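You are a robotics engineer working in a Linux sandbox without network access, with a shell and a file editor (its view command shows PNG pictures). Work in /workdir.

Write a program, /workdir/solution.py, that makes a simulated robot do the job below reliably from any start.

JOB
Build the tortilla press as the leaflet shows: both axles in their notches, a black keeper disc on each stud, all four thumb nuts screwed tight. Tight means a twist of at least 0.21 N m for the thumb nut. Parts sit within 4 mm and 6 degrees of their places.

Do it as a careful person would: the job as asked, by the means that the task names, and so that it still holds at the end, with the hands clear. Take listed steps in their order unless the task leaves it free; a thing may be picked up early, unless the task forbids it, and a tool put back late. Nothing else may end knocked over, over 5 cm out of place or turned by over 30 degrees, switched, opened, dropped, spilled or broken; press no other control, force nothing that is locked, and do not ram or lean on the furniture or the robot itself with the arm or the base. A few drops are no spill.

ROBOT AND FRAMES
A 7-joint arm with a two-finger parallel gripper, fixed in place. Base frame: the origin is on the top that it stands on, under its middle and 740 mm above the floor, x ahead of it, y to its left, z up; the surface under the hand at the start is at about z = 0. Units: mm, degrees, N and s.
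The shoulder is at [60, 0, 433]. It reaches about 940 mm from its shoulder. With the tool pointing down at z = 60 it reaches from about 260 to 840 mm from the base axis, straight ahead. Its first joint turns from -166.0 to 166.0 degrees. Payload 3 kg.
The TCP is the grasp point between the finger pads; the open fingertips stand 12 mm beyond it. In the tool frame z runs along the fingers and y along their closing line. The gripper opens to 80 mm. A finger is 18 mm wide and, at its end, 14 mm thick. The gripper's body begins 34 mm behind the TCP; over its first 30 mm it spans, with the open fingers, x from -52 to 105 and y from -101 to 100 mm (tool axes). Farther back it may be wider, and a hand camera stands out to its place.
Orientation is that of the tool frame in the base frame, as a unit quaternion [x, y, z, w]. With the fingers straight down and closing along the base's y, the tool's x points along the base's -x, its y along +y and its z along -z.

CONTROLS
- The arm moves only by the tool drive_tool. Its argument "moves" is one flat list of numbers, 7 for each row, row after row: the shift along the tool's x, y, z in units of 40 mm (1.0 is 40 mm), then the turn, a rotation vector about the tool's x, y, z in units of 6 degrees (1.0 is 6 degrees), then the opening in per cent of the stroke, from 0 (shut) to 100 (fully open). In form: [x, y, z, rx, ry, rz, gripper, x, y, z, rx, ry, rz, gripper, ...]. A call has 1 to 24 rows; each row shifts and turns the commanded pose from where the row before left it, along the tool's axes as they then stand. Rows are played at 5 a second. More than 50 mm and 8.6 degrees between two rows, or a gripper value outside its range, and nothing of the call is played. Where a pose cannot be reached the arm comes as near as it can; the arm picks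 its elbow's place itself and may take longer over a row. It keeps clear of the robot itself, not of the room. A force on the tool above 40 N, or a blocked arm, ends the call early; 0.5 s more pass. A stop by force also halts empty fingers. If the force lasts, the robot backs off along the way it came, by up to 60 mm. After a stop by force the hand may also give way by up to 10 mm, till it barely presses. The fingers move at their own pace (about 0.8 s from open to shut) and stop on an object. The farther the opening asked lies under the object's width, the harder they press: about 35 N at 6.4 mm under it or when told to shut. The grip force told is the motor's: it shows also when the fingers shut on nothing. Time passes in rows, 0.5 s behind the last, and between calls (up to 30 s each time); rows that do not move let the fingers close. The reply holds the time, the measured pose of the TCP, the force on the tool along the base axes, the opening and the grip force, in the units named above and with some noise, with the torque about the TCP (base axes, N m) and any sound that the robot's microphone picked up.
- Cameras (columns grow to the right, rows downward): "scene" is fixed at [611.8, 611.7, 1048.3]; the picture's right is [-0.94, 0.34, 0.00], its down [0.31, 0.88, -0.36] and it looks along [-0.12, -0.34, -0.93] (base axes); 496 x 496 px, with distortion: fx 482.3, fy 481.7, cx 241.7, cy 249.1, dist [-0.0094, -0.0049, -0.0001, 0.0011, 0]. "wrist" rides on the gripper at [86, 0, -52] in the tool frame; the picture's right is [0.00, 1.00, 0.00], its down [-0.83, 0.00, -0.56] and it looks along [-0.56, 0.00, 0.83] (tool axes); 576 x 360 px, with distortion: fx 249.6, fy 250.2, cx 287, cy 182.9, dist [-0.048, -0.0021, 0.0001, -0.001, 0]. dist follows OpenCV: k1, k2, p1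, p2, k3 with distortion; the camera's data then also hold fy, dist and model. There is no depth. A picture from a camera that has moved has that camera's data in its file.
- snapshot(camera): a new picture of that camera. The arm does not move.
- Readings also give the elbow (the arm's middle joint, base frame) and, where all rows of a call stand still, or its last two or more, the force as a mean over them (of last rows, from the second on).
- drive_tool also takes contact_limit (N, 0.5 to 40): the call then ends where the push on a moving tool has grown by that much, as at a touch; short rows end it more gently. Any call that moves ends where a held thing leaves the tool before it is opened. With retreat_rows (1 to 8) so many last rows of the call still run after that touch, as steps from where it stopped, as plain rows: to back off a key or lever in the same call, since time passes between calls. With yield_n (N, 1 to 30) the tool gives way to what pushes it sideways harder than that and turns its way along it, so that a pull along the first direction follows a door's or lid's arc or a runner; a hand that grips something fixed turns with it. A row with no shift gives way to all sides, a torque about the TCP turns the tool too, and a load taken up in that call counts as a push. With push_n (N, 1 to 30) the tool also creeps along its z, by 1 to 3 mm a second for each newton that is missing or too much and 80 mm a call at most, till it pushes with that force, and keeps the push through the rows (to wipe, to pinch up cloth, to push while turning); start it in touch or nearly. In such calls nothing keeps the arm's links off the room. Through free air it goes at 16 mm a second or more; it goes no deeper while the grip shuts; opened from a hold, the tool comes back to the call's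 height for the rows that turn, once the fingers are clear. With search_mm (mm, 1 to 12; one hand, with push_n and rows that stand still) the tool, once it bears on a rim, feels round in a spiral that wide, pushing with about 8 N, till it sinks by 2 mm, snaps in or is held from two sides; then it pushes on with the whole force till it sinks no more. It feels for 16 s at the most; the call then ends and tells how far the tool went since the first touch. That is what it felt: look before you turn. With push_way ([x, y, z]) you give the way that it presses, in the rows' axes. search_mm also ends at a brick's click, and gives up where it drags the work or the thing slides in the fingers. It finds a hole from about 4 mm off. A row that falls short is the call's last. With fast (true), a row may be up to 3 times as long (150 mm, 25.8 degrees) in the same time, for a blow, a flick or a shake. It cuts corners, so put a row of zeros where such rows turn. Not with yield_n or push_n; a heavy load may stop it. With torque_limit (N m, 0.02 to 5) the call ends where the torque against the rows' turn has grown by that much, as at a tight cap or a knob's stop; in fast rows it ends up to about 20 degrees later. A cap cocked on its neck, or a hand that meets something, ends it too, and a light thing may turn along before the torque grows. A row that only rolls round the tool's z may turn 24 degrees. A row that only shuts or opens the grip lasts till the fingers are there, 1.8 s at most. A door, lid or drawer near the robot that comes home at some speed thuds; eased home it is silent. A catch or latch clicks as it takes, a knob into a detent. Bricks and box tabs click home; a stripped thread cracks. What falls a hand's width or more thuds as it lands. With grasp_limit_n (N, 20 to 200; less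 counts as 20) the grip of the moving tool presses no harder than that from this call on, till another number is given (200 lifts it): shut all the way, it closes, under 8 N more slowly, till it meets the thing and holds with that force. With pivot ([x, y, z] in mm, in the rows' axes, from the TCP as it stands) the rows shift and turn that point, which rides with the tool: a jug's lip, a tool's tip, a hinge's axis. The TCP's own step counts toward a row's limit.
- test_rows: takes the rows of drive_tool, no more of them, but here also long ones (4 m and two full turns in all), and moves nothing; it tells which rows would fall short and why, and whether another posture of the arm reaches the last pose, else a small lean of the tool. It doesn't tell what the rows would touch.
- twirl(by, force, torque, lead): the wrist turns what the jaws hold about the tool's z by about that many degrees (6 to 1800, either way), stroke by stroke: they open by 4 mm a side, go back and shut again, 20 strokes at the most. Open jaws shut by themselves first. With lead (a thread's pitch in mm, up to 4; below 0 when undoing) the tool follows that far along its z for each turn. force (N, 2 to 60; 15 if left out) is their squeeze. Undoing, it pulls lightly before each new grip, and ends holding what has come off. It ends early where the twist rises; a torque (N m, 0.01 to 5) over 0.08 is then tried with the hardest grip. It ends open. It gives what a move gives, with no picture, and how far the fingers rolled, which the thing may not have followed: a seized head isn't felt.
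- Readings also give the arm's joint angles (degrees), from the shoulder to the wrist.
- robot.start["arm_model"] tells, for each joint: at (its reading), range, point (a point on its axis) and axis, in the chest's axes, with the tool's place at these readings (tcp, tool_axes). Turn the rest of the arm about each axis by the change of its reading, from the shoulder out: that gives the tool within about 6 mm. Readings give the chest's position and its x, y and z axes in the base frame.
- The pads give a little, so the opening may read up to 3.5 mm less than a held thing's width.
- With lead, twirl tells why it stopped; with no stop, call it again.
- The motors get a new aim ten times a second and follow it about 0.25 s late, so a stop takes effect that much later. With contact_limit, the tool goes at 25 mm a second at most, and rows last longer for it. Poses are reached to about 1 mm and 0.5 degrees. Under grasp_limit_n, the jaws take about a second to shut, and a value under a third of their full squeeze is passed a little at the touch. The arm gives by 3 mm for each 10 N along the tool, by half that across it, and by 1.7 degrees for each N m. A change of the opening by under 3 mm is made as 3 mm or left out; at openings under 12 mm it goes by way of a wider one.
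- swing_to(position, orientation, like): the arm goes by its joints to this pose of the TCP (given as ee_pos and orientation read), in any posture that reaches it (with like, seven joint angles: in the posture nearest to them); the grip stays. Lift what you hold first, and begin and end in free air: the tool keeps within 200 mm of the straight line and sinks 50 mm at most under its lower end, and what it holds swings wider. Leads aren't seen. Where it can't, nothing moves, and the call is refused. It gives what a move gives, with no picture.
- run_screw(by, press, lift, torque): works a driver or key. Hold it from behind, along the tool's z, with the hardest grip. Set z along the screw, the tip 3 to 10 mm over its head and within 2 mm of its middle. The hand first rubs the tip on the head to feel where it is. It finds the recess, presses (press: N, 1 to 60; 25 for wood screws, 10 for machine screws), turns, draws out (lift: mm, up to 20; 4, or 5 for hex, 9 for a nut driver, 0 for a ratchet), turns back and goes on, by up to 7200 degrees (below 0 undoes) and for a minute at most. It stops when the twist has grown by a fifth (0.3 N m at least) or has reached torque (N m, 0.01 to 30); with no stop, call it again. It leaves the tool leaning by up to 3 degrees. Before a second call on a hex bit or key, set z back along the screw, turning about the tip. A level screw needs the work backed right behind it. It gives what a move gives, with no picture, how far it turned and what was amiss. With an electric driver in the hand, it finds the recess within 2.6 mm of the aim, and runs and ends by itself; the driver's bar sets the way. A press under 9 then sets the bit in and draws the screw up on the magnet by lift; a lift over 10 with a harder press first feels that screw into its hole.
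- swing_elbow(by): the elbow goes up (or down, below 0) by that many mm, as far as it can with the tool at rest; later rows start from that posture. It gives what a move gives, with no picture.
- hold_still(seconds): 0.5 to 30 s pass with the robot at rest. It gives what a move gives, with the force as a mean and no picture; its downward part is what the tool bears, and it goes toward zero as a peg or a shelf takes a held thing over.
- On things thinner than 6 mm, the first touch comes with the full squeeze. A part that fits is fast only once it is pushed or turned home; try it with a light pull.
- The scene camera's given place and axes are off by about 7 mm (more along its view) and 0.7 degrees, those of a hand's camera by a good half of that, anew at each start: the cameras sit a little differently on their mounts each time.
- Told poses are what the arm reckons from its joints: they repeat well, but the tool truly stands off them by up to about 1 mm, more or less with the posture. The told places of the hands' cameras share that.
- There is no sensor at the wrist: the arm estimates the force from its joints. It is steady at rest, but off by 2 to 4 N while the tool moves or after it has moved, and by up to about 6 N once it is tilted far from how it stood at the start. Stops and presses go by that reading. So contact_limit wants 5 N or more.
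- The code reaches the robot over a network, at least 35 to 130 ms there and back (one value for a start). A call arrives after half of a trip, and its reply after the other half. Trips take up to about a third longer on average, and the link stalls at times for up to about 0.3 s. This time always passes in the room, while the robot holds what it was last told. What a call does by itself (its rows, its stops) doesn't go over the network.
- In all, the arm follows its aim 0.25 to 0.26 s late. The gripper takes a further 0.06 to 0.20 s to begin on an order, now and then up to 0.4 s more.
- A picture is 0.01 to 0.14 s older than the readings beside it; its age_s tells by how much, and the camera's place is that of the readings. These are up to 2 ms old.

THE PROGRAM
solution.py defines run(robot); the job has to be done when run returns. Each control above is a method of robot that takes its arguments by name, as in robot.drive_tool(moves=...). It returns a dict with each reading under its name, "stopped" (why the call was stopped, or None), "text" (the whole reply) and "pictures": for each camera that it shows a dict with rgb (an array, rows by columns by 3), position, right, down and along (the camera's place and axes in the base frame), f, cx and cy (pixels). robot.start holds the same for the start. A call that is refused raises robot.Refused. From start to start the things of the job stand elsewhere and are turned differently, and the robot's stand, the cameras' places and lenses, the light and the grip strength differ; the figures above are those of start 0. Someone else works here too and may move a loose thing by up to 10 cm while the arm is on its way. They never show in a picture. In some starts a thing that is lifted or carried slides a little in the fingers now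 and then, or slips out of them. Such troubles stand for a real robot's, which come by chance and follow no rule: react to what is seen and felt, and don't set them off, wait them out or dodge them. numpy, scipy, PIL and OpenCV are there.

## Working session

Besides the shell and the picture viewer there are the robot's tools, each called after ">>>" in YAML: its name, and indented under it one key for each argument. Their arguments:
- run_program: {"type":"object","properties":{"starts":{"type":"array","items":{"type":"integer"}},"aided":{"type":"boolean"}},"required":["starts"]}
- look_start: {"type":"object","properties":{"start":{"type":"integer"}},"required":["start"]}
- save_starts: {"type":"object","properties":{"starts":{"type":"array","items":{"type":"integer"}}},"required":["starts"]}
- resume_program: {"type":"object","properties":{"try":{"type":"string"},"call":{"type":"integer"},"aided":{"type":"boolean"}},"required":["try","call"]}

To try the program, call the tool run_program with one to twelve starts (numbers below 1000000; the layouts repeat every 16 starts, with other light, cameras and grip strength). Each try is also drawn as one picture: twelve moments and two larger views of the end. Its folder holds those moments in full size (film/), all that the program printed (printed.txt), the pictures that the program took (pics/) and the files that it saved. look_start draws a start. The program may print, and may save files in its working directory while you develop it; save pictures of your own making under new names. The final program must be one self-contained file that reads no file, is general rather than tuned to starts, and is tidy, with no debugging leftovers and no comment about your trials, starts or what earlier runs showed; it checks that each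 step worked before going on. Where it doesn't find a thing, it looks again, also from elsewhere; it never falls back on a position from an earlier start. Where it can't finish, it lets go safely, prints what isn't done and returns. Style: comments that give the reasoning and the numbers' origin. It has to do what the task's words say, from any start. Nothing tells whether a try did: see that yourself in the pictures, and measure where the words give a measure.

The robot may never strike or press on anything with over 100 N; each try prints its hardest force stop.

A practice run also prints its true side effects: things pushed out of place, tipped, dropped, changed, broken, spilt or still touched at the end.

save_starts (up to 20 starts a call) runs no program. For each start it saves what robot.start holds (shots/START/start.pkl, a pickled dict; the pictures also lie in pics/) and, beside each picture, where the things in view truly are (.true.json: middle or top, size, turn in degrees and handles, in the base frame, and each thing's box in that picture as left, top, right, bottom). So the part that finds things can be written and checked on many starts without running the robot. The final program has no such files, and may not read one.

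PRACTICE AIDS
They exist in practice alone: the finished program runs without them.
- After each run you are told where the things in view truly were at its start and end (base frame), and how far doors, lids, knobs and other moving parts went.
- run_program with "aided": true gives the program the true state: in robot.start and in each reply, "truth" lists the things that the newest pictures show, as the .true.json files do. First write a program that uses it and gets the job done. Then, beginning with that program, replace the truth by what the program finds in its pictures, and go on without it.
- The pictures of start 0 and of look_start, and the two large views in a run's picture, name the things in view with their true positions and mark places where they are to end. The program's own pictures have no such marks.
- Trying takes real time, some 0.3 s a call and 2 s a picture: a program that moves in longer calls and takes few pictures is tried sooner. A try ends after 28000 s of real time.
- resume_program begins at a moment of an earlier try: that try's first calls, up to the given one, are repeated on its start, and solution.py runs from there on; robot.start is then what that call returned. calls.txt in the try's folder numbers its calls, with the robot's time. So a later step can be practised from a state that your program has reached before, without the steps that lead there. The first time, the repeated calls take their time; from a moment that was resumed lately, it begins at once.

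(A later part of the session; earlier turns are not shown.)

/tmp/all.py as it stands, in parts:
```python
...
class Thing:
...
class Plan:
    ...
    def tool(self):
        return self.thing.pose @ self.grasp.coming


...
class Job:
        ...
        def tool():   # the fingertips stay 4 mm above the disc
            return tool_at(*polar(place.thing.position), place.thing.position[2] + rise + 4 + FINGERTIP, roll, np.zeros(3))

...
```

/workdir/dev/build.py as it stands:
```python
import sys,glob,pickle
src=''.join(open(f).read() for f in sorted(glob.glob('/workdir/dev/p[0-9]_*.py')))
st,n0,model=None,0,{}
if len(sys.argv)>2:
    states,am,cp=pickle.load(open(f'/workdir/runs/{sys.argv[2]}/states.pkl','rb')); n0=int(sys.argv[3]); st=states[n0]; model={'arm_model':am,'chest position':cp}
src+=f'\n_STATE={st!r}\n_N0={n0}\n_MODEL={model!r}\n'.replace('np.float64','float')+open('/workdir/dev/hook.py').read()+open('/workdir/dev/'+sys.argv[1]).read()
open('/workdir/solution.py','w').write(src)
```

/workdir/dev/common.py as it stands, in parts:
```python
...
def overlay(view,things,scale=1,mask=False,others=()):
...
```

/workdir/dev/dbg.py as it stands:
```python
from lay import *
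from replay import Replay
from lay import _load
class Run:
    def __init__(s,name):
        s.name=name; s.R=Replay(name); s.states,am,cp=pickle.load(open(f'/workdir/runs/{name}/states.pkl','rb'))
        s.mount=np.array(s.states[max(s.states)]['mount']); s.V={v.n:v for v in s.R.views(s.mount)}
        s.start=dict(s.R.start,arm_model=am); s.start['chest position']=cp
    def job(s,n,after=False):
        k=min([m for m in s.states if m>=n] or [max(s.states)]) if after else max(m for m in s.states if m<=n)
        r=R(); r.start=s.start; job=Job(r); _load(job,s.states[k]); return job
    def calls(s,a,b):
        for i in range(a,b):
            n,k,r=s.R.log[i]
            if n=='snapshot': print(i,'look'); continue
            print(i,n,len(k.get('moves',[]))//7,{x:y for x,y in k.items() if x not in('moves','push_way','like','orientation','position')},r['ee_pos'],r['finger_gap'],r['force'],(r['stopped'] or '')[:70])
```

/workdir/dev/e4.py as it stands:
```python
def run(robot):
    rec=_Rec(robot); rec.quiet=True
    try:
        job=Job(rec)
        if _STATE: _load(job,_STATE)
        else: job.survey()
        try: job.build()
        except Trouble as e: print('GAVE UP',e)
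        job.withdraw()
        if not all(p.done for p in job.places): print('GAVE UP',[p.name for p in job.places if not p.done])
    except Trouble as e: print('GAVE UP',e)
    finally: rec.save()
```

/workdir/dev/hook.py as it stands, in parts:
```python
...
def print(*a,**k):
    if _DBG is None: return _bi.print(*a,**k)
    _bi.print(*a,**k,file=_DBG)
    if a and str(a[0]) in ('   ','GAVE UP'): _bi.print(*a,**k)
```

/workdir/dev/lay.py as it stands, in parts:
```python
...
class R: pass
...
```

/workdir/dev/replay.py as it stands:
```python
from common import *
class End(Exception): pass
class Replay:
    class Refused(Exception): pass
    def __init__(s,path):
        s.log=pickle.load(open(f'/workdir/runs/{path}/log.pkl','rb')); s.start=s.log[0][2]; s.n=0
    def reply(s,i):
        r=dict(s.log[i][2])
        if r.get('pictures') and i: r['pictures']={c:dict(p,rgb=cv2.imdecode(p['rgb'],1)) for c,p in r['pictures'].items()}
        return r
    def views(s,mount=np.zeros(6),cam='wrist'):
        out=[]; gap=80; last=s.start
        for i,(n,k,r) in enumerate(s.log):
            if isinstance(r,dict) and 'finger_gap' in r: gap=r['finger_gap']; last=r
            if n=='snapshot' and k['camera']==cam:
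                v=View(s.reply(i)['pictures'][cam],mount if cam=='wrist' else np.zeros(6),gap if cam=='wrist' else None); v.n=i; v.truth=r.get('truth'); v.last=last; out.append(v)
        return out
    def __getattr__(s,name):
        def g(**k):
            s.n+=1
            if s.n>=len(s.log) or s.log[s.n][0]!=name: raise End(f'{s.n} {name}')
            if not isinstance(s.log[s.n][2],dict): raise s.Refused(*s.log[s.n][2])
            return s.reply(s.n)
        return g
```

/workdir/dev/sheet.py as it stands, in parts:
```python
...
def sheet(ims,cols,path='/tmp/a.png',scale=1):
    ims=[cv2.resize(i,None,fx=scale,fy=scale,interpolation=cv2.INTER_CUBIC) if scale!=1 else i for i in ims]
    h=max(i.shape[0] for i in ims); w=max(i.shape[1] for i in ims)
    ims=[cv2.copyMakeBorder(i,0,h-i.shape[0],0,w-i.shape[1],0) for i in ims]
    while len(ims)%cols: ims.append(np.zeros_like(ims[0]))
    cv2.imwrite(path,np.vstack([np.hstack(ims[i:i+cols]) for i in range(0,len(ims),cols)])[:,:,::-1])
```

```bash
cd /workdir/runs; for s in 16 19; do grep -B5 -A3 "lever does not" 020_start$s/debug.txt | cut -c1-110; done; tail -8 020_start29/debug.txt | cut -c1-120; grep -h -B2 "slipped" 020_start{16,19,28,30}/debug.txt | grep -v "^--" | cut -c1-150; cd ../dev; python - <<'E'
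from dbg import *
U=Run('020_start29'); print(U.R.log[-1][2]['text'][-330:].replace('\n',' | ')); U.calls(113,116)
E
```

```text
  base [-0.0, 0.6, 0.8, -0.0, 0.0, -0.4] 0.58 0.57
  grip [-0.0, 0.0, -0.1, 0.0, -0.2, 0.0] 0.86 1 24.6
[159]   lowered [-0.3, -0.6, 1.5, 0.2, -1.1, 0.3] h -1.5 [1.6, 1.0, 2.2]
[163]   base [-0.2, 0.2, 0.1, -0.0, 0.0, 0.0] 0.58 0.59
  placed [1.7, -2.1, 4.2, 0.8, -8.1, -0.0] 0.79
    the lever does not sit in its place
[165]   plan lever cost 9.6 open 35 [30.0, 0.0, 14.0, 0.0, 0.0, 180.0] [0.0, 0.0, 0.0]
  take [515.5, 268.0, 83.0] -179.2 score 0.69 last 0.69 tilt 8.7
  gap 24.6 42.7 [0.5, -0.3, -1.0, 0.0, 0.2, -0.0]
  grip [0.0, -0.0, -0.3, 0.1, -0.4, 0.0] 0.79 1 24.8
  grip [0.0, 0.0, 0.0, -0.0, 0.1, -0.0] 0.82 1 24.8
[195]   lowered [-0.4, 0.2, 1.9, 0.3, 0.0, -0.1] h -1.9 [2.0, 0.9, 3.7]
[198]   base [-0.6, 0.2, 0.3, -0.0, 0.1, -0.3] 0.63 0.62
  placed [1.5, -1.4, 4.3, -1.1, -7.7, -0.0] 0.75
    the lever does not sit in its place
[200]   plan lever cost 8.5 open 35 [30.0, 0.0, 14.0, 0.0, 0.0, 180.0] [0.0, 0.0, 0.0]
  untangled [30.0, 14.0, 2.0, 107.0, 0.0, 59.0, -147.0]
  take [527.7, 330.8, 84.6] 178.5 score 0.69 last 0.70 tilt 10.5
  stop stopped in row 4: the force on the tool changed by as much as was asked; the commanded pose now lies 31.8
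  grip [-0.2, -0.3, -0.3, -0.3, -0.2, -0.2] 0.66 1 31.8
  stop stopped in row 4: the force on the tool changed by as much as was asked; the commanded pose now lies 31.8
  grip [0.1, 0.0, -0.0, 0.1, 0.0, -0.0] 0.67 1 31.8
  stop stopped in row 4: the force on the tool changed by as much as was asked; the commanded pose now lies 31.8
  grip [0.1, -0.4, 0.1, -1.1, -0.4, 0.1] 0.69 1 31.8
[113]   stop stopped in row 13: the force on the tool changed by as much as was asked; the commanded pose now lie 31.8
  lowered [-36.7, -2.4, -86.1, -1.2, 0.2, -0.1] h 93.6 [0.4, -2.3, -0.2]
  grip [0.4, 0.1, -0.5, -0.2, -0.4, 0.0] 0.74 1 37.8
  stop stopped in row 9: the held thing left the tool; the commanded pose is now the measured one 9.6
    the disc slipped out of the fingers
  gap 29.7 20.0 [0.6, 0.6, -2.0, -0.5, -0.1, 0.1]
  stop stopped in row 13: the force on the tool changed by as much as was asked; the commanded pose now lie 0.0
    the plate slipped out of the fingers
  grip [-0.1, -0.1, -0.3, -0.0, 0.1, -0.0] 0.81 1 25.8
  stop stopped in row 7: the held thing left the tool; the commanded pose is now the measured one 0.0
    the plate slipped out of the fingers
  grip [-0.0, 0.1, 0.1, 0.0, -0.4, -0.0] 0.69 1 38.2
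  stop stopped in row 10: the held thing left the tool; the commanded pose is now the measured one 0.0
    the disc slipped out of the fingers
  grip [-0.8, 0.0, 0.5, -0.2, 0.4, 0.0] 0.76 1 28.6
  stop stopped in row 4: the held thing left the tool; the commanded pose is now the measured one 0.0
    the nut slipped out of the fingers
  gap 31.9 39.0 [0.7, 0.0, -0.3, 0.6, 0.1, 0.2]
  stop stopped in row 6: the held thing left the tool; the commanded pose is now the measured one 0.0
    the post slipped out of the fingers
  grip [-0.6, 0.0, 0.3, -0.0, -0.0, -0.3] 0.83 1 31.9
  stop stopped in row 4: the held thing left the tool; the commanded pose is now the measured one 0.0
    the post slipped out of the fingers
_gap: 31.8 | gripper_force: 21.4 | joint angles: [-3.6, 25.4, 46.2, 154.4, -12.1, -4.3, -46.5] | elbow: [250.9, 48.1, 694.2] | joints allow a turn about the tool's z of: [230.0, -210.0] | the tool went since the first touch: [1.5, 0.8, -1.1] | chest position: [-0.1, 0.0, 433.0] | chest axes: [[1.0, 0.0, 0.0], [0.0, 1.0, 0.0], [0.0, 0.0, 1.0]]
113 look
114 drive_tool 24 {'contact_limit': 6} [324.6, 359.5, 174.1] 31.8 [0.4, -2.3, -0.2] stopped in row 13: the force on the tool changed by as much as was ask
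115 drive_tool 1 {'push_n': 4, 'search_mm': 3} [326.2, 360.5, 172.9] 31.8 [0.7, -2.2, -1.2] 
```

```bash
cd /workdir/runs; for s in 16 19 24 25 28; do echo $s $(grep -h "  gap" 020_start$s/debug.txt | awk '{print $3}' | tr '\n' ' ' | cut -c1-60); grep -h -E "twirled|tighten" 020_start$s/debug.txt | sed 's/the twist at the wrist rose to the torque asked for/TW/; s/.*twirled h//; s/.*tighten/T/; s/None//; s/stopped in.*/STOP/' | tr '\n' '|' | tr -s ' '; echo; done; cd ../dev; cat > h3.py <<'E'
from dbg import *
ims=[]
U=Run('020_start16'); ns=[n for n in U.V if 163<=n<=166]; job=U.job(165)
ims.append(overlay(U.V[ns[0]],[t for t in job.loose if t.kind=='lever'],1.3))
ns=[n for n in U.V if 166<n<=170]; ims.append(overlay(U.V[ns[0]],[t for t in job.loose if t.kind=='lever'],1.3))
U=Run('020_start29'); job=U.job(113); ns=[n for n,v in U.V.items() if 30<v.last['finger_gap']<33]
for n in (ns[0],ns[-1]): v=U.V[n]; ims.append(overlay(v,[Thing('post',v.tool@job.arm.grip)],1.3))
sheet(ims,2)
E
python h3.py; grep -A12 "lever post 1$" ../runs/020_start29/debug.txt | grep -v stop | cut -c1-110 | head -8
```

```text
16 43.6 43.3 43.0 42.7 43.0 42.7 42.5 42.3 42.5 42.4 43.2 43.6
 4.7 1030.0 7| 1.2 900.0 6| 0.2 TW 234.0 4| 2.4 1030.0 7| 0.9 900.0 6| -0.5 TW 316.0 6| 3.0 1040.0 7| -0.2 900.0 6| -2.1 TW 316.0 6| 3.0 1050.0 7| 0.0 900.0 6| -0.8 TW 307.0 4|T 29.1 32.4 0.03 turned 45 |T 29.1 33.6 0.11 turned 45 |T 29.1 33.2 0.11 turned 45 |T 28.5 31.8 0.34 turned 45 |
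19 20.0 20.0 20.2 19.7 20.1 19.9 20.1 20.0 19.9 19.4 20.3 19.9
 6.1 1020.0 7| 4.5 900.0 6| 4.5 TW 261.0 4| 5.2 1030.0 7| 4.2 1080.0 7| 3.9 TW 64.0 3| 3.9 1040.0 7| 1.9 900.0 6| 1.6 TW 290.0 6| 4.0 1040.0 7| 1.4 900.0 6| 0.6 TW 234.0 4|T 29.4 20.5 0.1 turned 45 |T 29.4 19.4 0.22 turned 45 |T 28.6 19.9 0.31 turned 44 |T 29.4 20.2 0.17 turned 45 |
24 44.0 43.0 43.8 44.1 43.9 43.9 43.4 43.7 43.9 44.1 43.6 44.3
 2.5 1040.0 7| -0.5 900.0 6| -1.5 TW 358.0 7| 4.6 1050.0 7| 1.1 900.0 6| 0.1 TW 325.0 6| 4.8 1020.0 7| 1.7 900.0 6| 0.3 TW 260.0 4| 3.7 1030.0 7| 0.6 900.0 6| 0.5 TW 234.0 4|T 28.8 34.4 0.04 turned 43 STOP|T 29.2 36.1 0.19 turned 45 |T 28.8 34.3 0.4 turned 44 |T 28.6 33.5 0.33 turned 44 |
25 32.4 32.0 31.9 31.5 31.9 32.3 31.9 32.4 31.5 32.0 32.2 31.9
 4.2 1030.0 7| 0.6 900.0 6| -0.1 TW 251.0 5| 3.6 1030.0 7| 0.9 900.0 6| 0.6 TW 235.0 5| 4.0 1040.0 7| 1.1 900.0 6| 0.2 TW 235.0 4| 5.5 1050.0 7| 2.2 900.0 6| 0.1 380.0 8| 0.1 TW 1.0 2|T 28.6 32.1 0.15 turned 45 |T 28.6 32.4 0.0 turned 45 |T 29.2 32.4 0.23 turned 45 |T 28.9 31.6 0.04 turned 45 |
28 27.6 0.0 28.1 28.0 28.2 28.0 27.5 28.3 27.9 27.4 27.7 27.7 2
 4.0 1030.0 7| 1.0 890.0 6| -0.3 TW 245.0 4| 4.3 1030.0 7| 1.0 900.0 6| 0.5 TW 235.0 4| 4.0 1040.0 7| 1.3 900.0 6| -0.9 TW 656.0 9| 3.1 1050.0 7| -0.8 900.0 6| -2.3 TW 235.0 4|T 28.6 28.1 0.29 turned 44 |T 29.1 28.5 0.02 turned 45 |T 29.2 28.0 -0.04 turned 45 |T 29.4 27.9 0.06 turned 45 |
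[86] lever post 1
[86]   plan post cost 3.2 open 42 [0.0, 2.0, 57.0, 0.0, 0.0, 90.0] [0.0, 0.0, 0.0]
  take [219.3, 437.5, 4.0] 118.7 score 0.72 last 0.72 tilt 0.0
  gap 31.8 21.0 [-0.8, -0.1, 0.1, -0.2, -0.2, -0.2]
  grip [-0.7, -0.2, -0.1, 0.2, -0.4, 0.2] 0.78 1 31.8
  grip [0.1, 0.4, -0.1, 0.2, 0.1, -0.8] 0.67 1 31.8
  base [-0.5, -0.7, -0.7, 0.0, -0.1, 0.1] 0.64 0.63
  grip [-10.3, -0.1, -3.7, -0.0, 23.2, 0.7] 0.65 29 31.8
```

View /tmp/a.png

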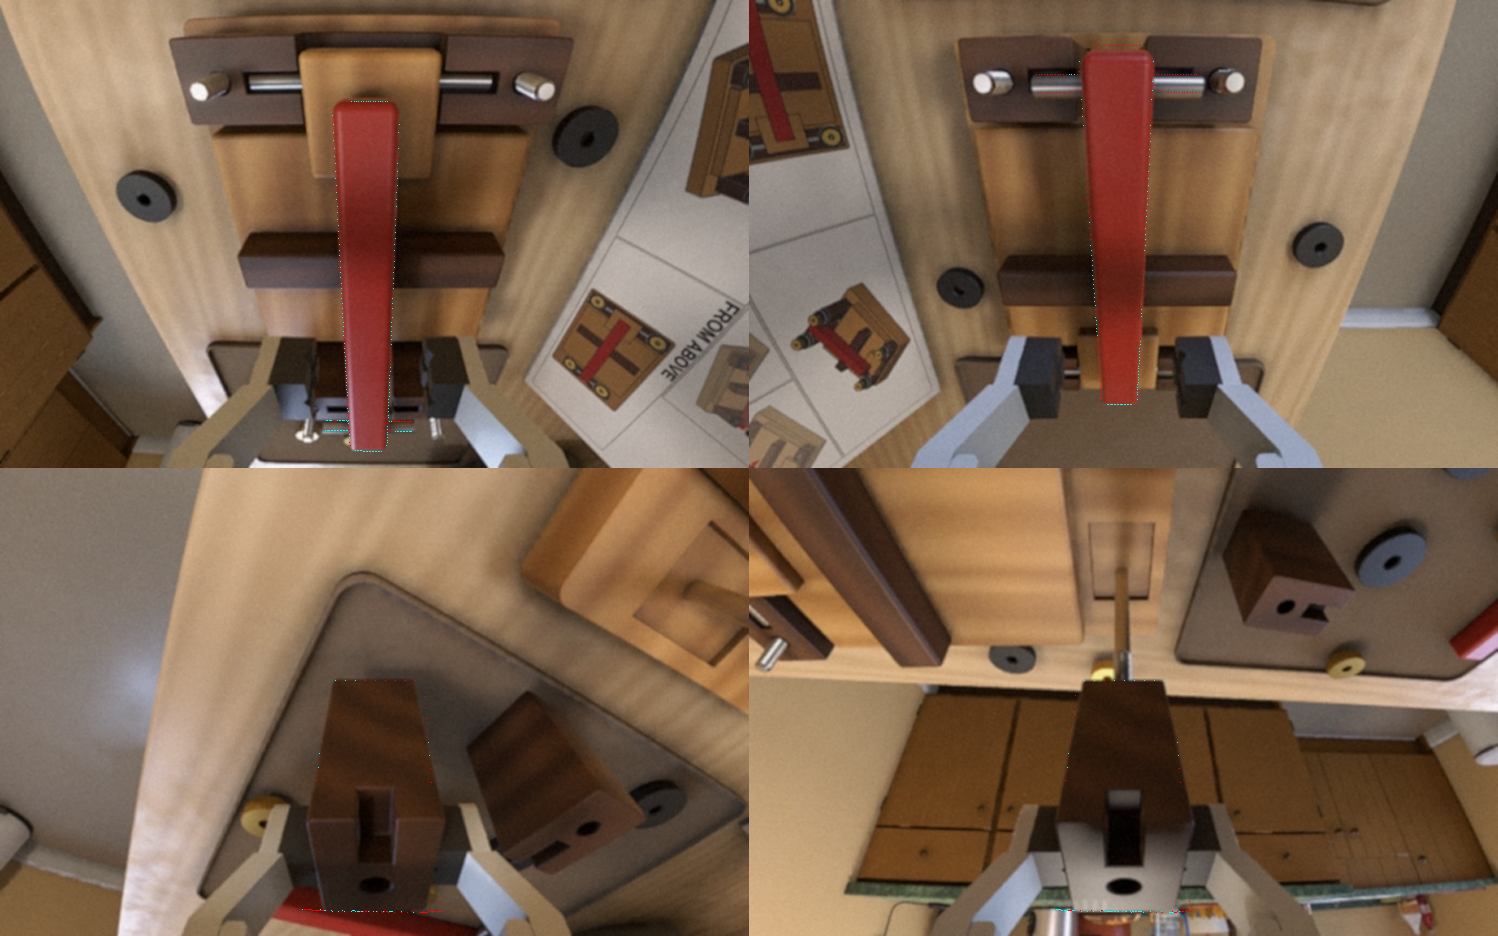

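```bash
cd /workdir/dev; wc -l p*.py hook.py e4.py build.py; cat p1_shapes.py
```

```text
  315 p1_shapes.py
  279 p2_vision.py
  295 p3_arm.py
  285 p4_job.py
  477 p5_pick.py
   42 hook.py
   12 e4.py
    7 build.py
 1712 total
"""Build the tortilla press in the leaflet's order: yoke, top plate, posts, lever, discs, nuts.

Every part is found by matching a wire model of it to the pictures. The wrist camera's mount is
calibrated on the press base first. Grasps are chosen by their clearance from all that is known.
A held part is measured again in the fingers, against the base, just before it is set down.

Units are mm, degrees and N. A pose is a 4 x 4 matrix.
"""
import copy
import functools
import itertools

import cv2
import numpy as np
from scipy.spatial import cKDTree
from scipy.spatial.transform import Rotation

inv, norm = np.linalg.inv, np.linalg.norm


# ---------------------------------------------------------------------------------------- poses

def pose_of(position=(0, 0, 0), rotation=np.eye(3)):
    T = np.eye(4)
    T[:3, :3], T[:3, 3] = rotation, position
    return T


def twist(v):
    """The pose made of a shift v[:3] and a rotation vector v[3:]."""
    return pose_of(v[:3], Rotation.from_rotvec(v[3:], degrees=True).as_matrix())


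def untwist(T):
    return np.r_[T[:3, 3], Rotation.from_matrix(T[:3, :3]).as_rotvec(degrees=True)]


def flat(x=0., y=0., z=0., yaw=0.):
    return twist([x, y, z, 0, 0, yaw])


def apply(T, points):
    return points @ T[:3, :3].T + T[:3, 3]


def raised(T, dz):
    return flat(z=dz) @ T


def wrap(angle):
    return (angle + 180) % 360 - 180


def yaw_of(T):
    """Heading of a pose's y axis, so that it serves for parts and for the downward tool alike."""
    return np.degrees(np.arctan2(-T[0, 1], T[1, 1]))


def tilt_of(T):
    return np.degrees(np.arccos(min(1., abs(T[2, 2]))))


def heading(angle):
    return np.array([np.cos(np.radians(angle)), np.sin(np.radians(angle)), 0.])


DOWN = pose_of(rotation=np.diag([-1., 1., -1.]))  # the tool with its fingers straight down


# --------------------------------------------------------------------------------------- models

class Shape:
    """A thing in its own frame (z = 0 at its foot): points along its edges, and solid boxes."""

    def __init__(self):
        self.point, self.tangent = np.zeros((0, 3)), np.zeros((0, 3))
        self.edge = np.zeros(0, int)
        self.groove = np.zeros(0, bool)   # a thin dark line, not a step in colour
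        self.search = np.zeros(0, bool)   # level, and seen from any side: used to find the thing
        self.weight, self.radius = np.zeros(0), np.zeros(0)
        self.outward = np.zeros((0, 3))   # at a rounded edge, from the middle of the rounding
        self.boxes = np.zeros((0, 2, 3))
        self.drum = None                  # radius and height of a round part
        self.face = np.zeros((0, 3))      # points at which its colour is read

    def add(self, point, tangent, groove=False, search=False, weight=1., radius=0.):
        n = len(point)
        self.point, self.tangent = np.r_[self.point, point], np.r_[self.tangent, tangent]
        self.edge = np.r_[self.edge, [len(self.edge)] * n]
        self.groove, self.search = np.r_[self.groove, [groove] * n], np.r_[self.search, [search] * n]
        self.weight, self.radius = np.r_[self.weight, [weight] * n], np.r_[self.radius, [radius] * n]
        self.outward = np.r_[self.outward, np.zeros((n, 3))]

    def line(self, a, b, trim=2., gap=2., **kind):
        """Corners are rounded, so a line is trimmed at both ends."""
        a, b = np.array(a, float), np.array(b, float)
        length = norm(b - a)
        along = np.linspace(trim, length - trim, max(2, int((length - 2 * trim) / gap) + 1))
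        self.add(a + along[:, None] * (b - a) / length, np.tile((b - a) / length, (len(along), 1)), **kind)

    def path(self, corners, z, **kind):
        for a, b in zip(corners, corners[1:]):
            self.line([*a, z], [*b, z], **kind)

    def rect(self, x0, x1, y0, y1, z, **kind):
        self.path([(x0, y0), (x1, y0), (x1, y1), (x0, y1), (x0, y0)], z, **kind)

    def ring(self, x, y, z, r, gap=1.2, **kind):
        a = np.linspace(0, 2 * np.pi, int(2 * np.pi * r / gap), endpoint=False)
        self.add(np.c_[x + r * np.cos(a), y + r * np.sin(a), 0 * a + z],
                 np.c_[-np.sin(a), np.cos(a), 0 * a], **kind)

    def rod(self, a, b, r, **kind):
        """A rod's two edges lie where the view grazes it; see outline()."""
        self.line(a, b, radius=r, **kind)
        self.line(a, b, radius=-r, **kind)
        across = r * (np.array(a) == b)
        self.box(*np.c_[np.minimum(a, b) - .7 * across, np.maximum(a, b) + .7 * across].ravel())

    def box(self, x0, x1, y0, y1, z0, z1):
        corners = np.sort([[x0, y0, z0], [x1, y1, z1]], axis=0)
        self.boxes = np.r_[self.boxes, corners[None]]

    def block(self, x0, x1, y0, y1, z0, z1, r, foot=True, gap=3.):
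        """A box whose edges are rounded by r."""
        self.box(x0, x1, y0, y1, z0, z1)
        for z, up in ((z1, 1), (z0, -1))[:1 + foot]:
            corners = [(x0 + r, y0 + r), (x1 - r, y0 + r), (x1 - r, y1 - r), (x0 + r, y1 - r)]
            for a, b in zip(corners, corners[1:] + corners):
                first = len(self.point)
                short = norm(np.subtract(a, b)) < 30   # few points would fix the length too weakly
                self.line([*a, z - up * r], [*b, z - up * r], 1, 1 if short else gap, search=up > 0, radius=r)
                self.outward[first:] = (np.cross(self.tangent[-1], [0, 0, 1]) + [0, 0, up]) / np.sqrt(2)

    def join(self, other, T):
        """Take in another shape that stands square to this one, at the pose T."""
        self.edge = np.r_[self.edge, other.edge + len(self.edge)]
        self.point = np.r_[self.point, apply(T, other.point)]
        self.tangent = np.r_[self.tangent, other.tangent @ T[:3, :3].T]
        self.outward = np.r_[self.outward, other.outward @ T[:3, :3].T]
        self.boxes = np.r_[self.boxes, np.sort(apply(T, other.boxes), axis=1)]
        for name in ("groove", "search", "weight", "radius"):
            setattr(self, name, np.r_[getattr(self, name), getattr(other, name)])

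    def outline(self, eye):
        """The edge points as seen from the eye, and which of them are mere changes of shade."""
        side = np.cross(self.tangent, self.point - eye)
        side /= norm(side, axis=1)[:, None] + 1e-9
        facing = (side * self.outward).sum(1)
        side[facing < 0] *= -1
        soft = self.outward.any(1) & (abs(facing) < .66)  # the view doesn't graze the rounding
        side[soft] = self.outward[soft]
        return self.point + side * self.radius[:, None], soft


# All sizes were measured by fitting these models to close pictures of the parts.
BASE_TOP = 36.
TALL_STUDS = [(104., -44.), (104., 44.)]      # up to z = 117, in the posts' pockets
SHORT_STUDS = [(-104., -66.), (-104., 66.)]   # up to z = 83, for the yoke
STUD_TOP = {**dict.fromkeys(TALL_STUDS, 117.), **dict.fromkeys(SHORT_STUDS, 83.)}
TRAY_FLOOR = 4.


def base_shape():
    s = Shape()
    s.block(-128, 128, -90, 90, 0, BASE_TOP, 1, foot=False, gap=4)
    for r in (71.7, 50.8):
        s.ring(0, 0, BASE_TOP, r, gap=4, groove=True, search=True)
    for side in (-1, 1):
        s.rect(87.4, 120.6, side * 13.4, side * 60.6, BASE_TOP, trim=3, gap=3, search=True)
    for (x, y), top in STUD_TOP.items():
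        s.rod([x, y, BASE_TOP], [x, y, top], 3.8, trim=3, gap=3)
        s.ring(x, y, top, 3.)
    s.face = np.array([[x, y, BASE_TOP] for x in (-120, -90, 0, 84) for y in (-85, 85)])
    return s


def yoke_shape():
    s = Shape()
    for side in (-1, 1):
        inner, outer, notch = side * 31.2, side * 83.8, side * 55
        s.path([(4.5, inner), (18, inner), (18, outer), (-18, outer), (-18, inner), (-4.5, inner)],
               26, trim=1.5, search=True)
        s.path([(-4.5, inner), (-4.5, notch), (4.5, notch), (4.5, inner)], 26, trim=1.5, search=True)
        s.ring(0, side * 66, 26, 4.5, search=True, weight=2.)
        s.line([side * 18, -31, 8], [side * 18, 31, 8], gap=3)
        s.box(-18, 18, inner, outer, 0, 26)
    s.rect(-18, 18, -84, 84, 0, trim=3, gap=4, weight=.5)
    s.box(-18, 18, -84, 84, 0, 8)
    s.face = np.array([[x, y, 26.] for x in (-11, 11) for y in (-76, -50, 50, 76)])
    return s


def plate_shape():
    s = Shape()
    s.block(-62, 98, -80, 80, 0, 20, 2, gap=4)
    s.block(-5, 21, -72, 72, 20, 44, 3)      # the pressure bar
    s.block(-98, -42, -30, 30, 12, 30, 2, foot=False)   # the hinge tab
    for side in (-1, 1):
        s.rod([-86, side * 30, 22], [-86, side * 53, 22], 3., weight=.5)
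    s.face = np.array([[x, y, 20.] for x in (50, 85) for y in (-60, -20, 20, 60)])
    return s


def post_shape():
    s = Shape()
    s.path([(4.5, -22.8), (15.9, -22.8), (15.9, 22.8), (-15.9, 22.8), (-15.9, -22.8), (-4.5, -22.8)],
           64, search=True)
    s.path([(-4.5, -23), (-4.5, -3.8), (4.5, -3.8), (4.5, -23)], 64, trim=1.5, search=True, weight=1.5)
    s.ring(0, 7, 64, 4.5, search=True, weight=2.)
    s.rect(-15.9, 15.9, -22.8, 22.8, 0, trim=3, gap=3, weight=.5)
    for x, y in itertools.product((-15.5, 15.5), (-22.5, 22.5)):
        s.line([x, y, 0], [x, y, 64], gap=4, weight=.7)
    s.box(-16, 16, -23, 23, 0, 64)
    s.face = np.array([[x, y, 64.] for x in (-10, 10) for y in (-15, 0, 15)])
    return s


def lever_shape():
    s = Shape()
    s.block(-108, 108, -12.5, 12.5, 0, 22, 3)
    for side in (-1, 1):
        s.rod([96, side * 12.5, 10.5], [96, side * 31.5, 10.5], 3., gap=1, weight=.4)
    s.face = np.array([[x, 0, 22.] for x in range(-90, 91, 20)])
    return s


def round_shape(radius, height, bore, r):
    """A drum whose rims are rounded by r."""
    s = Shape()
    for z, up in ((height, 1), (0, -1)):
        first = len(s.point)
        s.ring(0, 0, z - up * r, radius - r, gap=2, search=up > 0, radius=r, weight=1. if r or up > 0 else .5)
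        if r:
            s.outward[first:] = (np.cross(s.tangent[first:], [0, 0, 1]) + [0, 0, up]) / np.sqrt(2)
    s.ring(0, 0, height, bore, search=True, weight=1. if r else 1.5)
    for a in (15, 45, 75):  # three boxes inside the circle
        x, y = radius * heading(a)[:2]
        s.box(-x, x, -y, y, 0, height)
    s.drum = radius, height
    s.face = np.array([.65 * radius * heading(a) + [0, 0, height] for a in range(0, 360, 30)])
    return s


def leaflet_shape():
    """A sheet 420 wide that leans back by 30 degrees; as a solid, a flight of low steps."""
    s = Shape()
    s.line([-210, -96, 0], [210, -96, 0], gap=8, search=True)
    s.line([-210, 54, 265], [210, 54, 265], gap=8, search=True)
    for x in (-210, 210):
        s.line([x, -96, 0], [x, 54, 265], gap=6)
    for z in np.arange(0, 265, 265 / 20):
        s.box(-210, 210, -93 + z * 150 / 265, 96 - z * 36 / 265, z, z + 265 / 20)
    s.face = np.array([[x, -96 + z * 150 / 265, z] for x in range(-200, 201, 50) for z in (10, 90, 170, 255)])
    return s


def tray_shape():
    """Only the rim is a solid: the floor is what the fingers are meant to come down to."""
    s = Shape()
    s.rect(-150, 150, -160, 160, 7, trim=18, gap=6, search=True)
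    for side in (-1, 1):
        s.box(side * 145, side * 150, -160, 160, -10, 9)
        s.box(-150, 150, side * 155, side * 160, -10, 9)
    s.face = np.array([[x, y, 7.] for x in (-130, -45, 45, 130) for y in (-140, -50, 50, 140)])
    return s


def stand_shape():
    """The robot's own plate, which overhangs the table, with its foot and the pole on it."""
    s = Shape()
    s.box(-205, 162, -155, 217, 68, 100)
    s.box(-130, 130, -130, 130, 0, 68)
    s.box(-100, 150, -100, 100, 100, 330)
    s.box(-195, -105, 120, 210, 100, 900)
    return s


SHAPES = {"base": base_shape(), "yoke": yoke_shape(), "plate": plate_shape(), "post": post_shape(),
          "lever": lever_shape(), "disc": round_shape(19.9, 9., 5., 1.), "nut": round_shape(14.5, 15., 4.2, 0.),
          "leaflet": leaflet_shape(), "tray": tray_shape(), "stand": stand_shape()}


class Thing:
    def __init__(self, kind, pose, score=1.):
        self.kind, self.shape, self.pose, self.score = kind, SHAPES[kind], pose, score

    @property
    def position(self):
        return self.pose[:3, 3]

    def corners(self):
        """The corners of its boxes in the room, eight a box."""
        pick = np.array(list(itertools.product((0, 1), repeat=3)))
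        return apply(self.pose, self.shape.boxes[:, pick, np.arange(3)])

    def distance(self, points):
        return box_distance(apply(inv(self.pose), points), self.shape.boxes)


def box_distance(points, boxes):
    """Each point's distance from the nearest of the boxes; below zero inside."""
    out = np.maximum(boxes[:, None, 0] - points, points - boxes[:, None, 1])
    return (norm(np.maximum(out, 0), axis=2) + np.minimum(out.max(2), 0)).min(0)


def blocked(points, eye, boxes, margin):
    """Whether any of the boxes, grown by the margin, lies between each point and the eye."""
    ray = eye - points
    ray = np.where(abs(ray) < 1e-6, 1e-6, ray)
    a, b = (boxes[:, None, 0] - margin - points) / ray, (boxes[:, None, 1] + margin - points) / ray
    enter, leave = np.minimum(a, b).max(2), np.maximum(a, b).min(2)
    return ((leave > np.maximum(enter, 0)) & (enter < 1)).any(0)
```

```bash
cd /workdir/dev; cat p2_vision.py
```

```text
# ------------------------------------------------------------------------------------- pictures

class View:
    """One picture and its camera; `mount` corrects the camera's told pose."""

    def __init__(self, picture, mount=np.zeros(6), finger_gap=None):
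        self.rgb = picture["rgb"]
        self.smooth = cv2.GaussianBlur(self.rgb.astype(np.float32), (0, 0), .7)
        self.focal = np.array([picture["f"], picture["fy"]])
        self.centre, self.dist = np.array([picture["cx"], picture["cy"]]), np.array(picture["dist"])
        axes = np.column_stack([picture["right"], picture["down"], picture["along"]])
        self.told = pose_of(picture["position"], Rotation.from_matrix(axes).as_matrix())
        self.pose = self.told @ twist(mount)
        self.tool = self.told @ inv(CAMERA)   # of use for the wrist camera alone
        self.free = np.zeros(self.rgb.shape[:2], np.uint8)
        self.free[4:-4, 4:-4] = 1
        if finger_gap is not None:
            self.hide_fingers(finger_gap)

    def hide_fingers(self, gap):
        """Mask each finger's tip and shank, taken as boxes in the tool frame."""
        for side in (-1, 1):
            for xs, ys, zs in (((-10, 10), (-1, 16), (-9, 13)), ((-12, 11), (8, 28), (-34, -8))):
                corners = np.array(list(itertools.product(xs, side * (gap / 2 + np.array(ys)), zs)))
                uv = self.project(apply(self.tool, corners))
                cv2.fillConvexPoly(self.free, cv2.convexHull(uv.round().astype(np.int32)), 0)

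    @property
    def eye(self):
        return self.pose[:3, 3]

    def project(self, points, pose=None):
        pose = self.pose if pose is None else pose
        q = (points - pose[:3, 3]) @ pose[:3, :3]
        x, y = (q[..., i] / np.maximum(q[..., 2], 1.) for i in (0, 1))
        r2 = np.minimum(x * x + y * y, 3.)  # the lens model folds over far outside the picture
        k1, k2, p1, p2, k3 = self.dist
        gain = 1 + r2 * (k1 + r2 * (k2 + r2 * k3))
        return np.stack([x * gain + 2 * p1 * x * y + p2 * (r2 + 2 * x * x),
                         y * gain + p1 * (r2 + 2 * y * y) + 2 * p2 * x * y], -1) * self.focal + self.centre

    def read(self, image, uv):
        uv = uv.astype(np.float32)
        return cv2.remap(image, uv[..., 0], uv[..., 1], cv2.INTER_LINEAR)

    def sees(self, points, others=()):
        seen = self.read(self.free, self.project(points)[None])[0] > 0
        for other in others:
            back = inv(other.pose)
            seen &= ~blocked(apply(back, points), apply(back, self.eye), other.shape.boxes, .5)
        return seen

    def grain(self, points):
        """The length on a level surface that one pixel covers at these points."""
        ray = points - self.eye
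        return norm(ray, axis=-1) ** 2 / np.maximum(-ray[..., 2], 1.) / self.focal[0]

    def colour(self, thing, others=()):
        face = apply(thing.pose, thing.shape.face)
        face = face[self.sees(face, others)]
        return np.median(self.read(self.smooth, self.project(face)[None])[0], 0) if len(face) else None

    def edges(self, thing, others, reach):
        """Look across each visible edge of the model, up to `reach` pixels, for the picture's edge.

        Returns the model points' numbers, the pixels found, the normals and the edges' strengths.
        """
        shape, T = thing.shape, thing.pose
        eye = apply(inv(T), self.eye)
        local, soft = shape.outline(eye)
        points = apply(T, local)
        ok = self.sees(points, others) & ~soft
        if shape.drum:
            ok &= (local[:, 2] > 0) | (((eye - local) * local)[:, :2].sum(1) > 0)
        elif thing.kind != "leaflet":
            ok &= ~blocked(local, eye, shape.boxes, -.9)
        uv = self.project(points)
        along = self.project(points + shape.tangent @ T[:3, :3].T) - uv
        along /= norm(along, axis=1)[:, None] + 1e-9
        # Two edges that run side by side within the blur can't be told apart: keep the main one.
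        index = np.flatnonzero(ok)
        a, b = index[cKDTree(uv[index]).query_pairs(2.5, output_type="ndarray")].T
        close = (shape.edge[a] != shape.edge[b]) & (abs((along[a] * along[b]).sum(1)) > .9)
        a, b = a[close], b[close]
        ok[a[~shape.search[a]]] = ok[b[~shape.search[b]]] = False
        index = np.flatnonzero(ok)
        uv, along = uv[index], along[index]
        normal = along[:, ::-1] * [-1, 1]
        if not len(index):
            return index, uv, normal, np.zeros(0)
        steps = np.arange(-reach - 2, reach + 2.1, .5)
        across = uv[:, None] + steps[:, None] * normal[:, None]
        profile = sum(self.read(self.smooth, across + k * along[:, None]) for k in (-1, 0, 1)) / 3
        step = norm(profile[:, 6:-2] - profile[:, 2:-6], axis=2)
        groove = np.maximum((profile[:, 8:] + profile[:, :-8]) / 2 - profile[:, 4:-4], 0).sum(2)
        contrast = np.where(shape.groove[index, None], groove, step)
        steps = steps[4:-4]
        peak = (contrast[:, 1:-1] >= contrast[:, :-2]) & (contrast[:, 1:-1] > contrast[:, 2:])
        best = np.argmax(peak * contrast[:, 1:-1] * np.exp(-(steps[1:-1] / reach) ** 2), 1) + 1
        left, top, right = (contrast[np.arange(len(index)), best + k] for k in (-1, 0, 1))
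        offset = steps[best] + np.clip(.25 * (left - right) / np.minimum(left - 2 * top + right, -1e-6), -.5, .5)
        # Grain and noise reach about 5 grey levels; from 20 on an edge counts in full.
        return index, uv + normal * offset[:, None], normal, np.clip((top - 5) / 15, 0, 1) * peak.any(1)


# The wrist camera in the tool frame, as the robot's description gives it.
CAMERA = pose_of([86.3, 0, -52], np.column_stack([[0, 1, 0], [-.8271, 0, -.562], [-.562, 0, .8271]]))
MOUNT_ERROR = np.array([4, 4, 4, .5, .5, .5])

# How far a pose may differ from a guess: shifts along, then turns about, the thing's own axes.
LEVEL = np.array([20, 20, 2, .05, .05, 20])
LYING = np.array([20, 20, .1, .05, .05, 20])
ASKEW = np.array([20, 20, 4, 10, 10, 20])


def fit(thing, views, spread=LEVEL, others=(), reaches=(4, 3, 2, 1.5), frame=np.eye(4), mount=None):
    """Move the thing till its edges lie on those of the pictures; sets its pose and its score.

    The pose is held to the guess by `spread`, along the axes of `frame` (given in the thing's own).
    With a `mount`, the camera's mount is fitted too, and returned.
    """
    shape, guess, unframe = thing.shape, thing.pose @ frame, inv(frame)
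    x = np.zeros(6) if mount is None else np.r_[np.zeros(6), mount]
    prior = 1 / np.r_[spread, MOUNT_ERROR][:len(x)]
    for reach in reaches:
        found = [(view, *view.edges(thing, others, reach)) for view in views]
        found = [(view, shape.outline(apply(inv(thing.pose), view.eye))[0][i], uv, normal, strength, i)
                 for view, i, uv, normal, strength in found if len(i)]
        if not found:
            thing.score = 0.
            return mount

        def misses(x):
            T = guess @ twist(x[:6]) @ unframe
            return np.concatenate([
                ((view.project(apply(T, local), None if mount is None else view.told @ twist(x[6:])) - uv)
                 * normal).sum(1) for view, local, uv, normal, _, _ in found])

        strength = np.concatenate([f[4] for f in found])
        index = np.concatenate([f[5] for f in found])
        miss = misses(x)
        jacobian = np.column_stack([misses(x + d) - miss for d in np.eye(len(x)) * .01]) / .01
        step = np.zeros(len(x))
        for _ in range(5):
            weight = strength * shape.weight[index] / (1 + ((miss + jacobian @ step) / (reach / 3)) ** 2)
            step = -np.linalg.solve((jacobian.T * weight) @ jacobian + np.diag(prior ** 2),
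                                    (jacobian.T * weight) @ miss + prior ** 2 * x)
        x = x + step
        thing.pose = guess @ twist(x[:6]) @ unframe
        if mount is not None:
            for view in views:
                view.pose = view.told @ twist(x[6:])
    # The score is the share of the visible edges that the pictures confirm.
    hit = np.minimum(2 * strength, 1) * (abs(miss + jacobian @ step) < .8)
    thing.score = float(hit @ shape.weight[index] / (shape.weight[index].sum() + 8))
    return None if mount is None else x[6:]


def coloured_right(kind, rgb):
    """Wide limits, for the light and the cameras' colour casts differ, and brass may glare white."""
    r, g, b = np.moveaxis(rgb, -1, 0) + 1.
    if kind in ("base", "plate"):
        return (r > 1.15 * g) & (g > 1.3 * b) & (g > 60)
    if kind in ("yoke", "post"):
        return (r > 1.12 * g) & (r < 2.2 * g) & (g < 150)
    if kind == "lever":
        return (r > 1.45 * g) & (g < 1.4 * b)
    if kind == "disc":
        return (r < 1.4 * b) & (g < 160)
    if kind == "nut":
        return (g > 1.4 * b) & (r < 1.6 * g) | (g > 215)
    if kind == "tray":
        return (r < 2 * b) & (g < 170)
    return (r < 1.65 * b) & (g > 80)


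class Survey:
    """Pictures laid onto level planes over a square of the table, and searched there."""

    # Cell size, and the step and the range of the turns tried: the rim moves by about a cell a step.
    SEARCH = {"base": (3., 3, 360), "leaflet": (5., 2, 360), "tray": (5., 3, 180), "plate": (3., 4, 360),
              "lever": (3., 3, 180), "yoke": (1.5, 3, 180),
              "post": (1.5, 10, 360), "disc": (1.5, 360, 360), "nut": (1.5, 360, 360)}

    def __init__(self, views, low, high, others=()):
        self.views, self.low, self.high, self.others = views, np.array(low), np.array(high), list(others)
        self.layers = {}

    def layer(self, z, cell):
        """At height z: the edges' direction, as a vector of the doubled angle, and the colour."""
        if (z, cell) not in self.layers:
            x, y = np.meshgrid(*(np.arange(a, b, cell) for a, b in zip(self.low, self.high)))
            points = np.stack([x, y, 0 * x + z], -1).astype(np.float32)
            total, weights = np.zeros(x.shape, np.complex64), np.full(x.shape, 1e-6, np.float32)
            colour = np.zeros(points.shape, np.float32)
            for view in self.views:
                uv, grain = view.project(points), view.grain(points)
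                free = view.free.copy()
                for other in self.others:
                    for box in other.corners():
                        if box[:, 2].max() > z + 3 and ((box - view.eye) @ view.pose[:3, 2]).min() > 10:
                            box[:, 2] = np.maximum(box[:, 2], z)
                            outline = np.clip(view.project(box), -3000, 3000).astype(np.int32)
                            cv2.fillConvexPoly(free, cv2.convexHull(outline), 0)
                seen = cv2.erode(view.read(free, uv), np.ones((3, 3), np.uint8))
                rgb = view.read(view.smooth, uv)
                image = cv2.GaussianBlur(np.log(rgb + 40), (0, 0), .7)
                gradient = cv2.Sobel(image, -1, 1, 0) + 1j * cv2.Sobel(image, -1, 0, 1)
                edge = (gradient ** 2).sum(2) * np.clip(grain / cell, 1, 2) ** 2
                weight = seen / np.maximum(grain, .6) ** 4  # the sharpest view of a spot counts most
                total += weight * edge / (abs(edge) + .12)
                colour += weight[..., None] * rgb
                weights += weight
            total /= weights
            self.layers[z, cell] = (cv2.GaussianBlur(np.dstack([total.real, total.imag]), (0, 0), .7),
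                                    colour / weights[..., None])
        return self.layers[z, cell]

    def guesses(self, kind, floor, count):
        """The poses at which the thing's top edges match the layers best."""
        shape, (cell, turn, turns) = SHAPES[kind], self.SEARCH[kind]
        corner = (shape.point + np.sqrt(2) * shape.outward * shape.radius[:, None]).round(3)
        point, tangent, weight = (a[shape.search] for a in (corner, shape.tangent, shape.weight))
        half = int(norm(point[:, :2], axis=1).max() / cell) + 2
        best = best_yaw = None
        for yaw in range(0, turns, turn):
            spin = np.exp(1j * np.radians(yaw))
            at = (point[:, 0] + 1j * point[:, 1]) * spin / cell + half * (1 + 1j)
            normal = -((tangent[:, 0] + 1j * tangent[:, 1]) * spin) ** 2 * weight / weight.sum()
            match = 0
            for z in np.unique(point[:, 2]):
                on = point[:, 2] == z
                stamp = np.zeros((2 * half + 1, 2 * half + 1, 2), np.float32)
                np.add.at(stamp, (at[on].imag.round().astype(int), at[on].real.round().astype(int)),
                          np.c_[normal[on].real, normal[on].imag])
                layer = cv2.copyMakeBorder(self.layer(z + floor, cell)[0], *[half] * 4, cv2.BORDER_CONSTANT)
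                match = match + cv2.matchTemplate(layer, stamp, cv2.TM_CCORR)
            if best is None:
                best, best_yaw = match, np.zeros(match.shape)
            best_yaw[match > best], best = yaw, np.maximum(best, match)
        rows, columns = np.indices(best.shape)
        spin, share = np.exp(1j * np.radians(best_yaw)) / cell, 0
        for z in np.unique(shape.face[:, 2]):   # the look of the face, at each cell's best turn
            edges, colour = self.layer(z + floor, cell)
            right = coloured_right(kind, colour).astype(np.float32)
            if kind == "leaflet":   # its print tells it from the floor, which is as pale
                right *= np.minimum(cv2.blur(norm(edges, axis=2), (9, 9)) / .15, 1)
            for x, y, _ in shape.face[shape.face[:, 2] == z]:
                at = columns + 1j * rows + (x + 1j * y) * spin
                share += cv2.remap(right, np.float32(at.real), np.float32(at.imag), cv2.INTER_LINEAR) / len(shape.face)
        best *= share
        for _ in range(count):
            row, column = np.unravel_index(best.argmax(), best.shape)
            if best[row, column] < (.03 if kind == "leaflet" else .1):
                return
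            yield flat(*(self.low + [column * cell, row * cell]), floor, best_yaw[row, column])
            cv2.circle(best, (int(column), int(row)), int(max(15 / cell, half / 3)), 0, -1)

    def best_views(self, thing, count=3):
        points = apply(thing.pose, thing.shape.point[thing.shape.search])
        worth = [(view.sees(points, self.others) / view.grain(points)).mean() for view in self.views]
        return [self.views[i] for i in np.argsort(worth)[::-1][:count] if worth[i] > .5 * max(worth)]

    def find(self, kind, count, floor=TRAY_FLOOR / 2, reaches=(4, 3, 2, 1.5)):
        """Up to `count` fitted candidates of the right colour, the best first."""
        found = []
        for pose in self.guesses(kind, floor, count):
            ends = (0, 180) if kind in ("lever", "base", "post") else (0,)
            rivals = [Thing(kind, pose @ flat(yaw=yaw)) for yaw in ends]
            views = self.best_views(rivals[0])
            for rival in rivals:
                fit(rival, views, LEVEL, self.others, reaches)
            thing = max(rivals, key=lambda rival: rival.score)
            colours = [view.colour(thing, self.others) for view in views]
            if any(rgb is not None and coloured_right(kind, rgb) for rgb in colours):
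                found.append(thing)
        return sorted(found, key=lambda thing: -thing.score)
```

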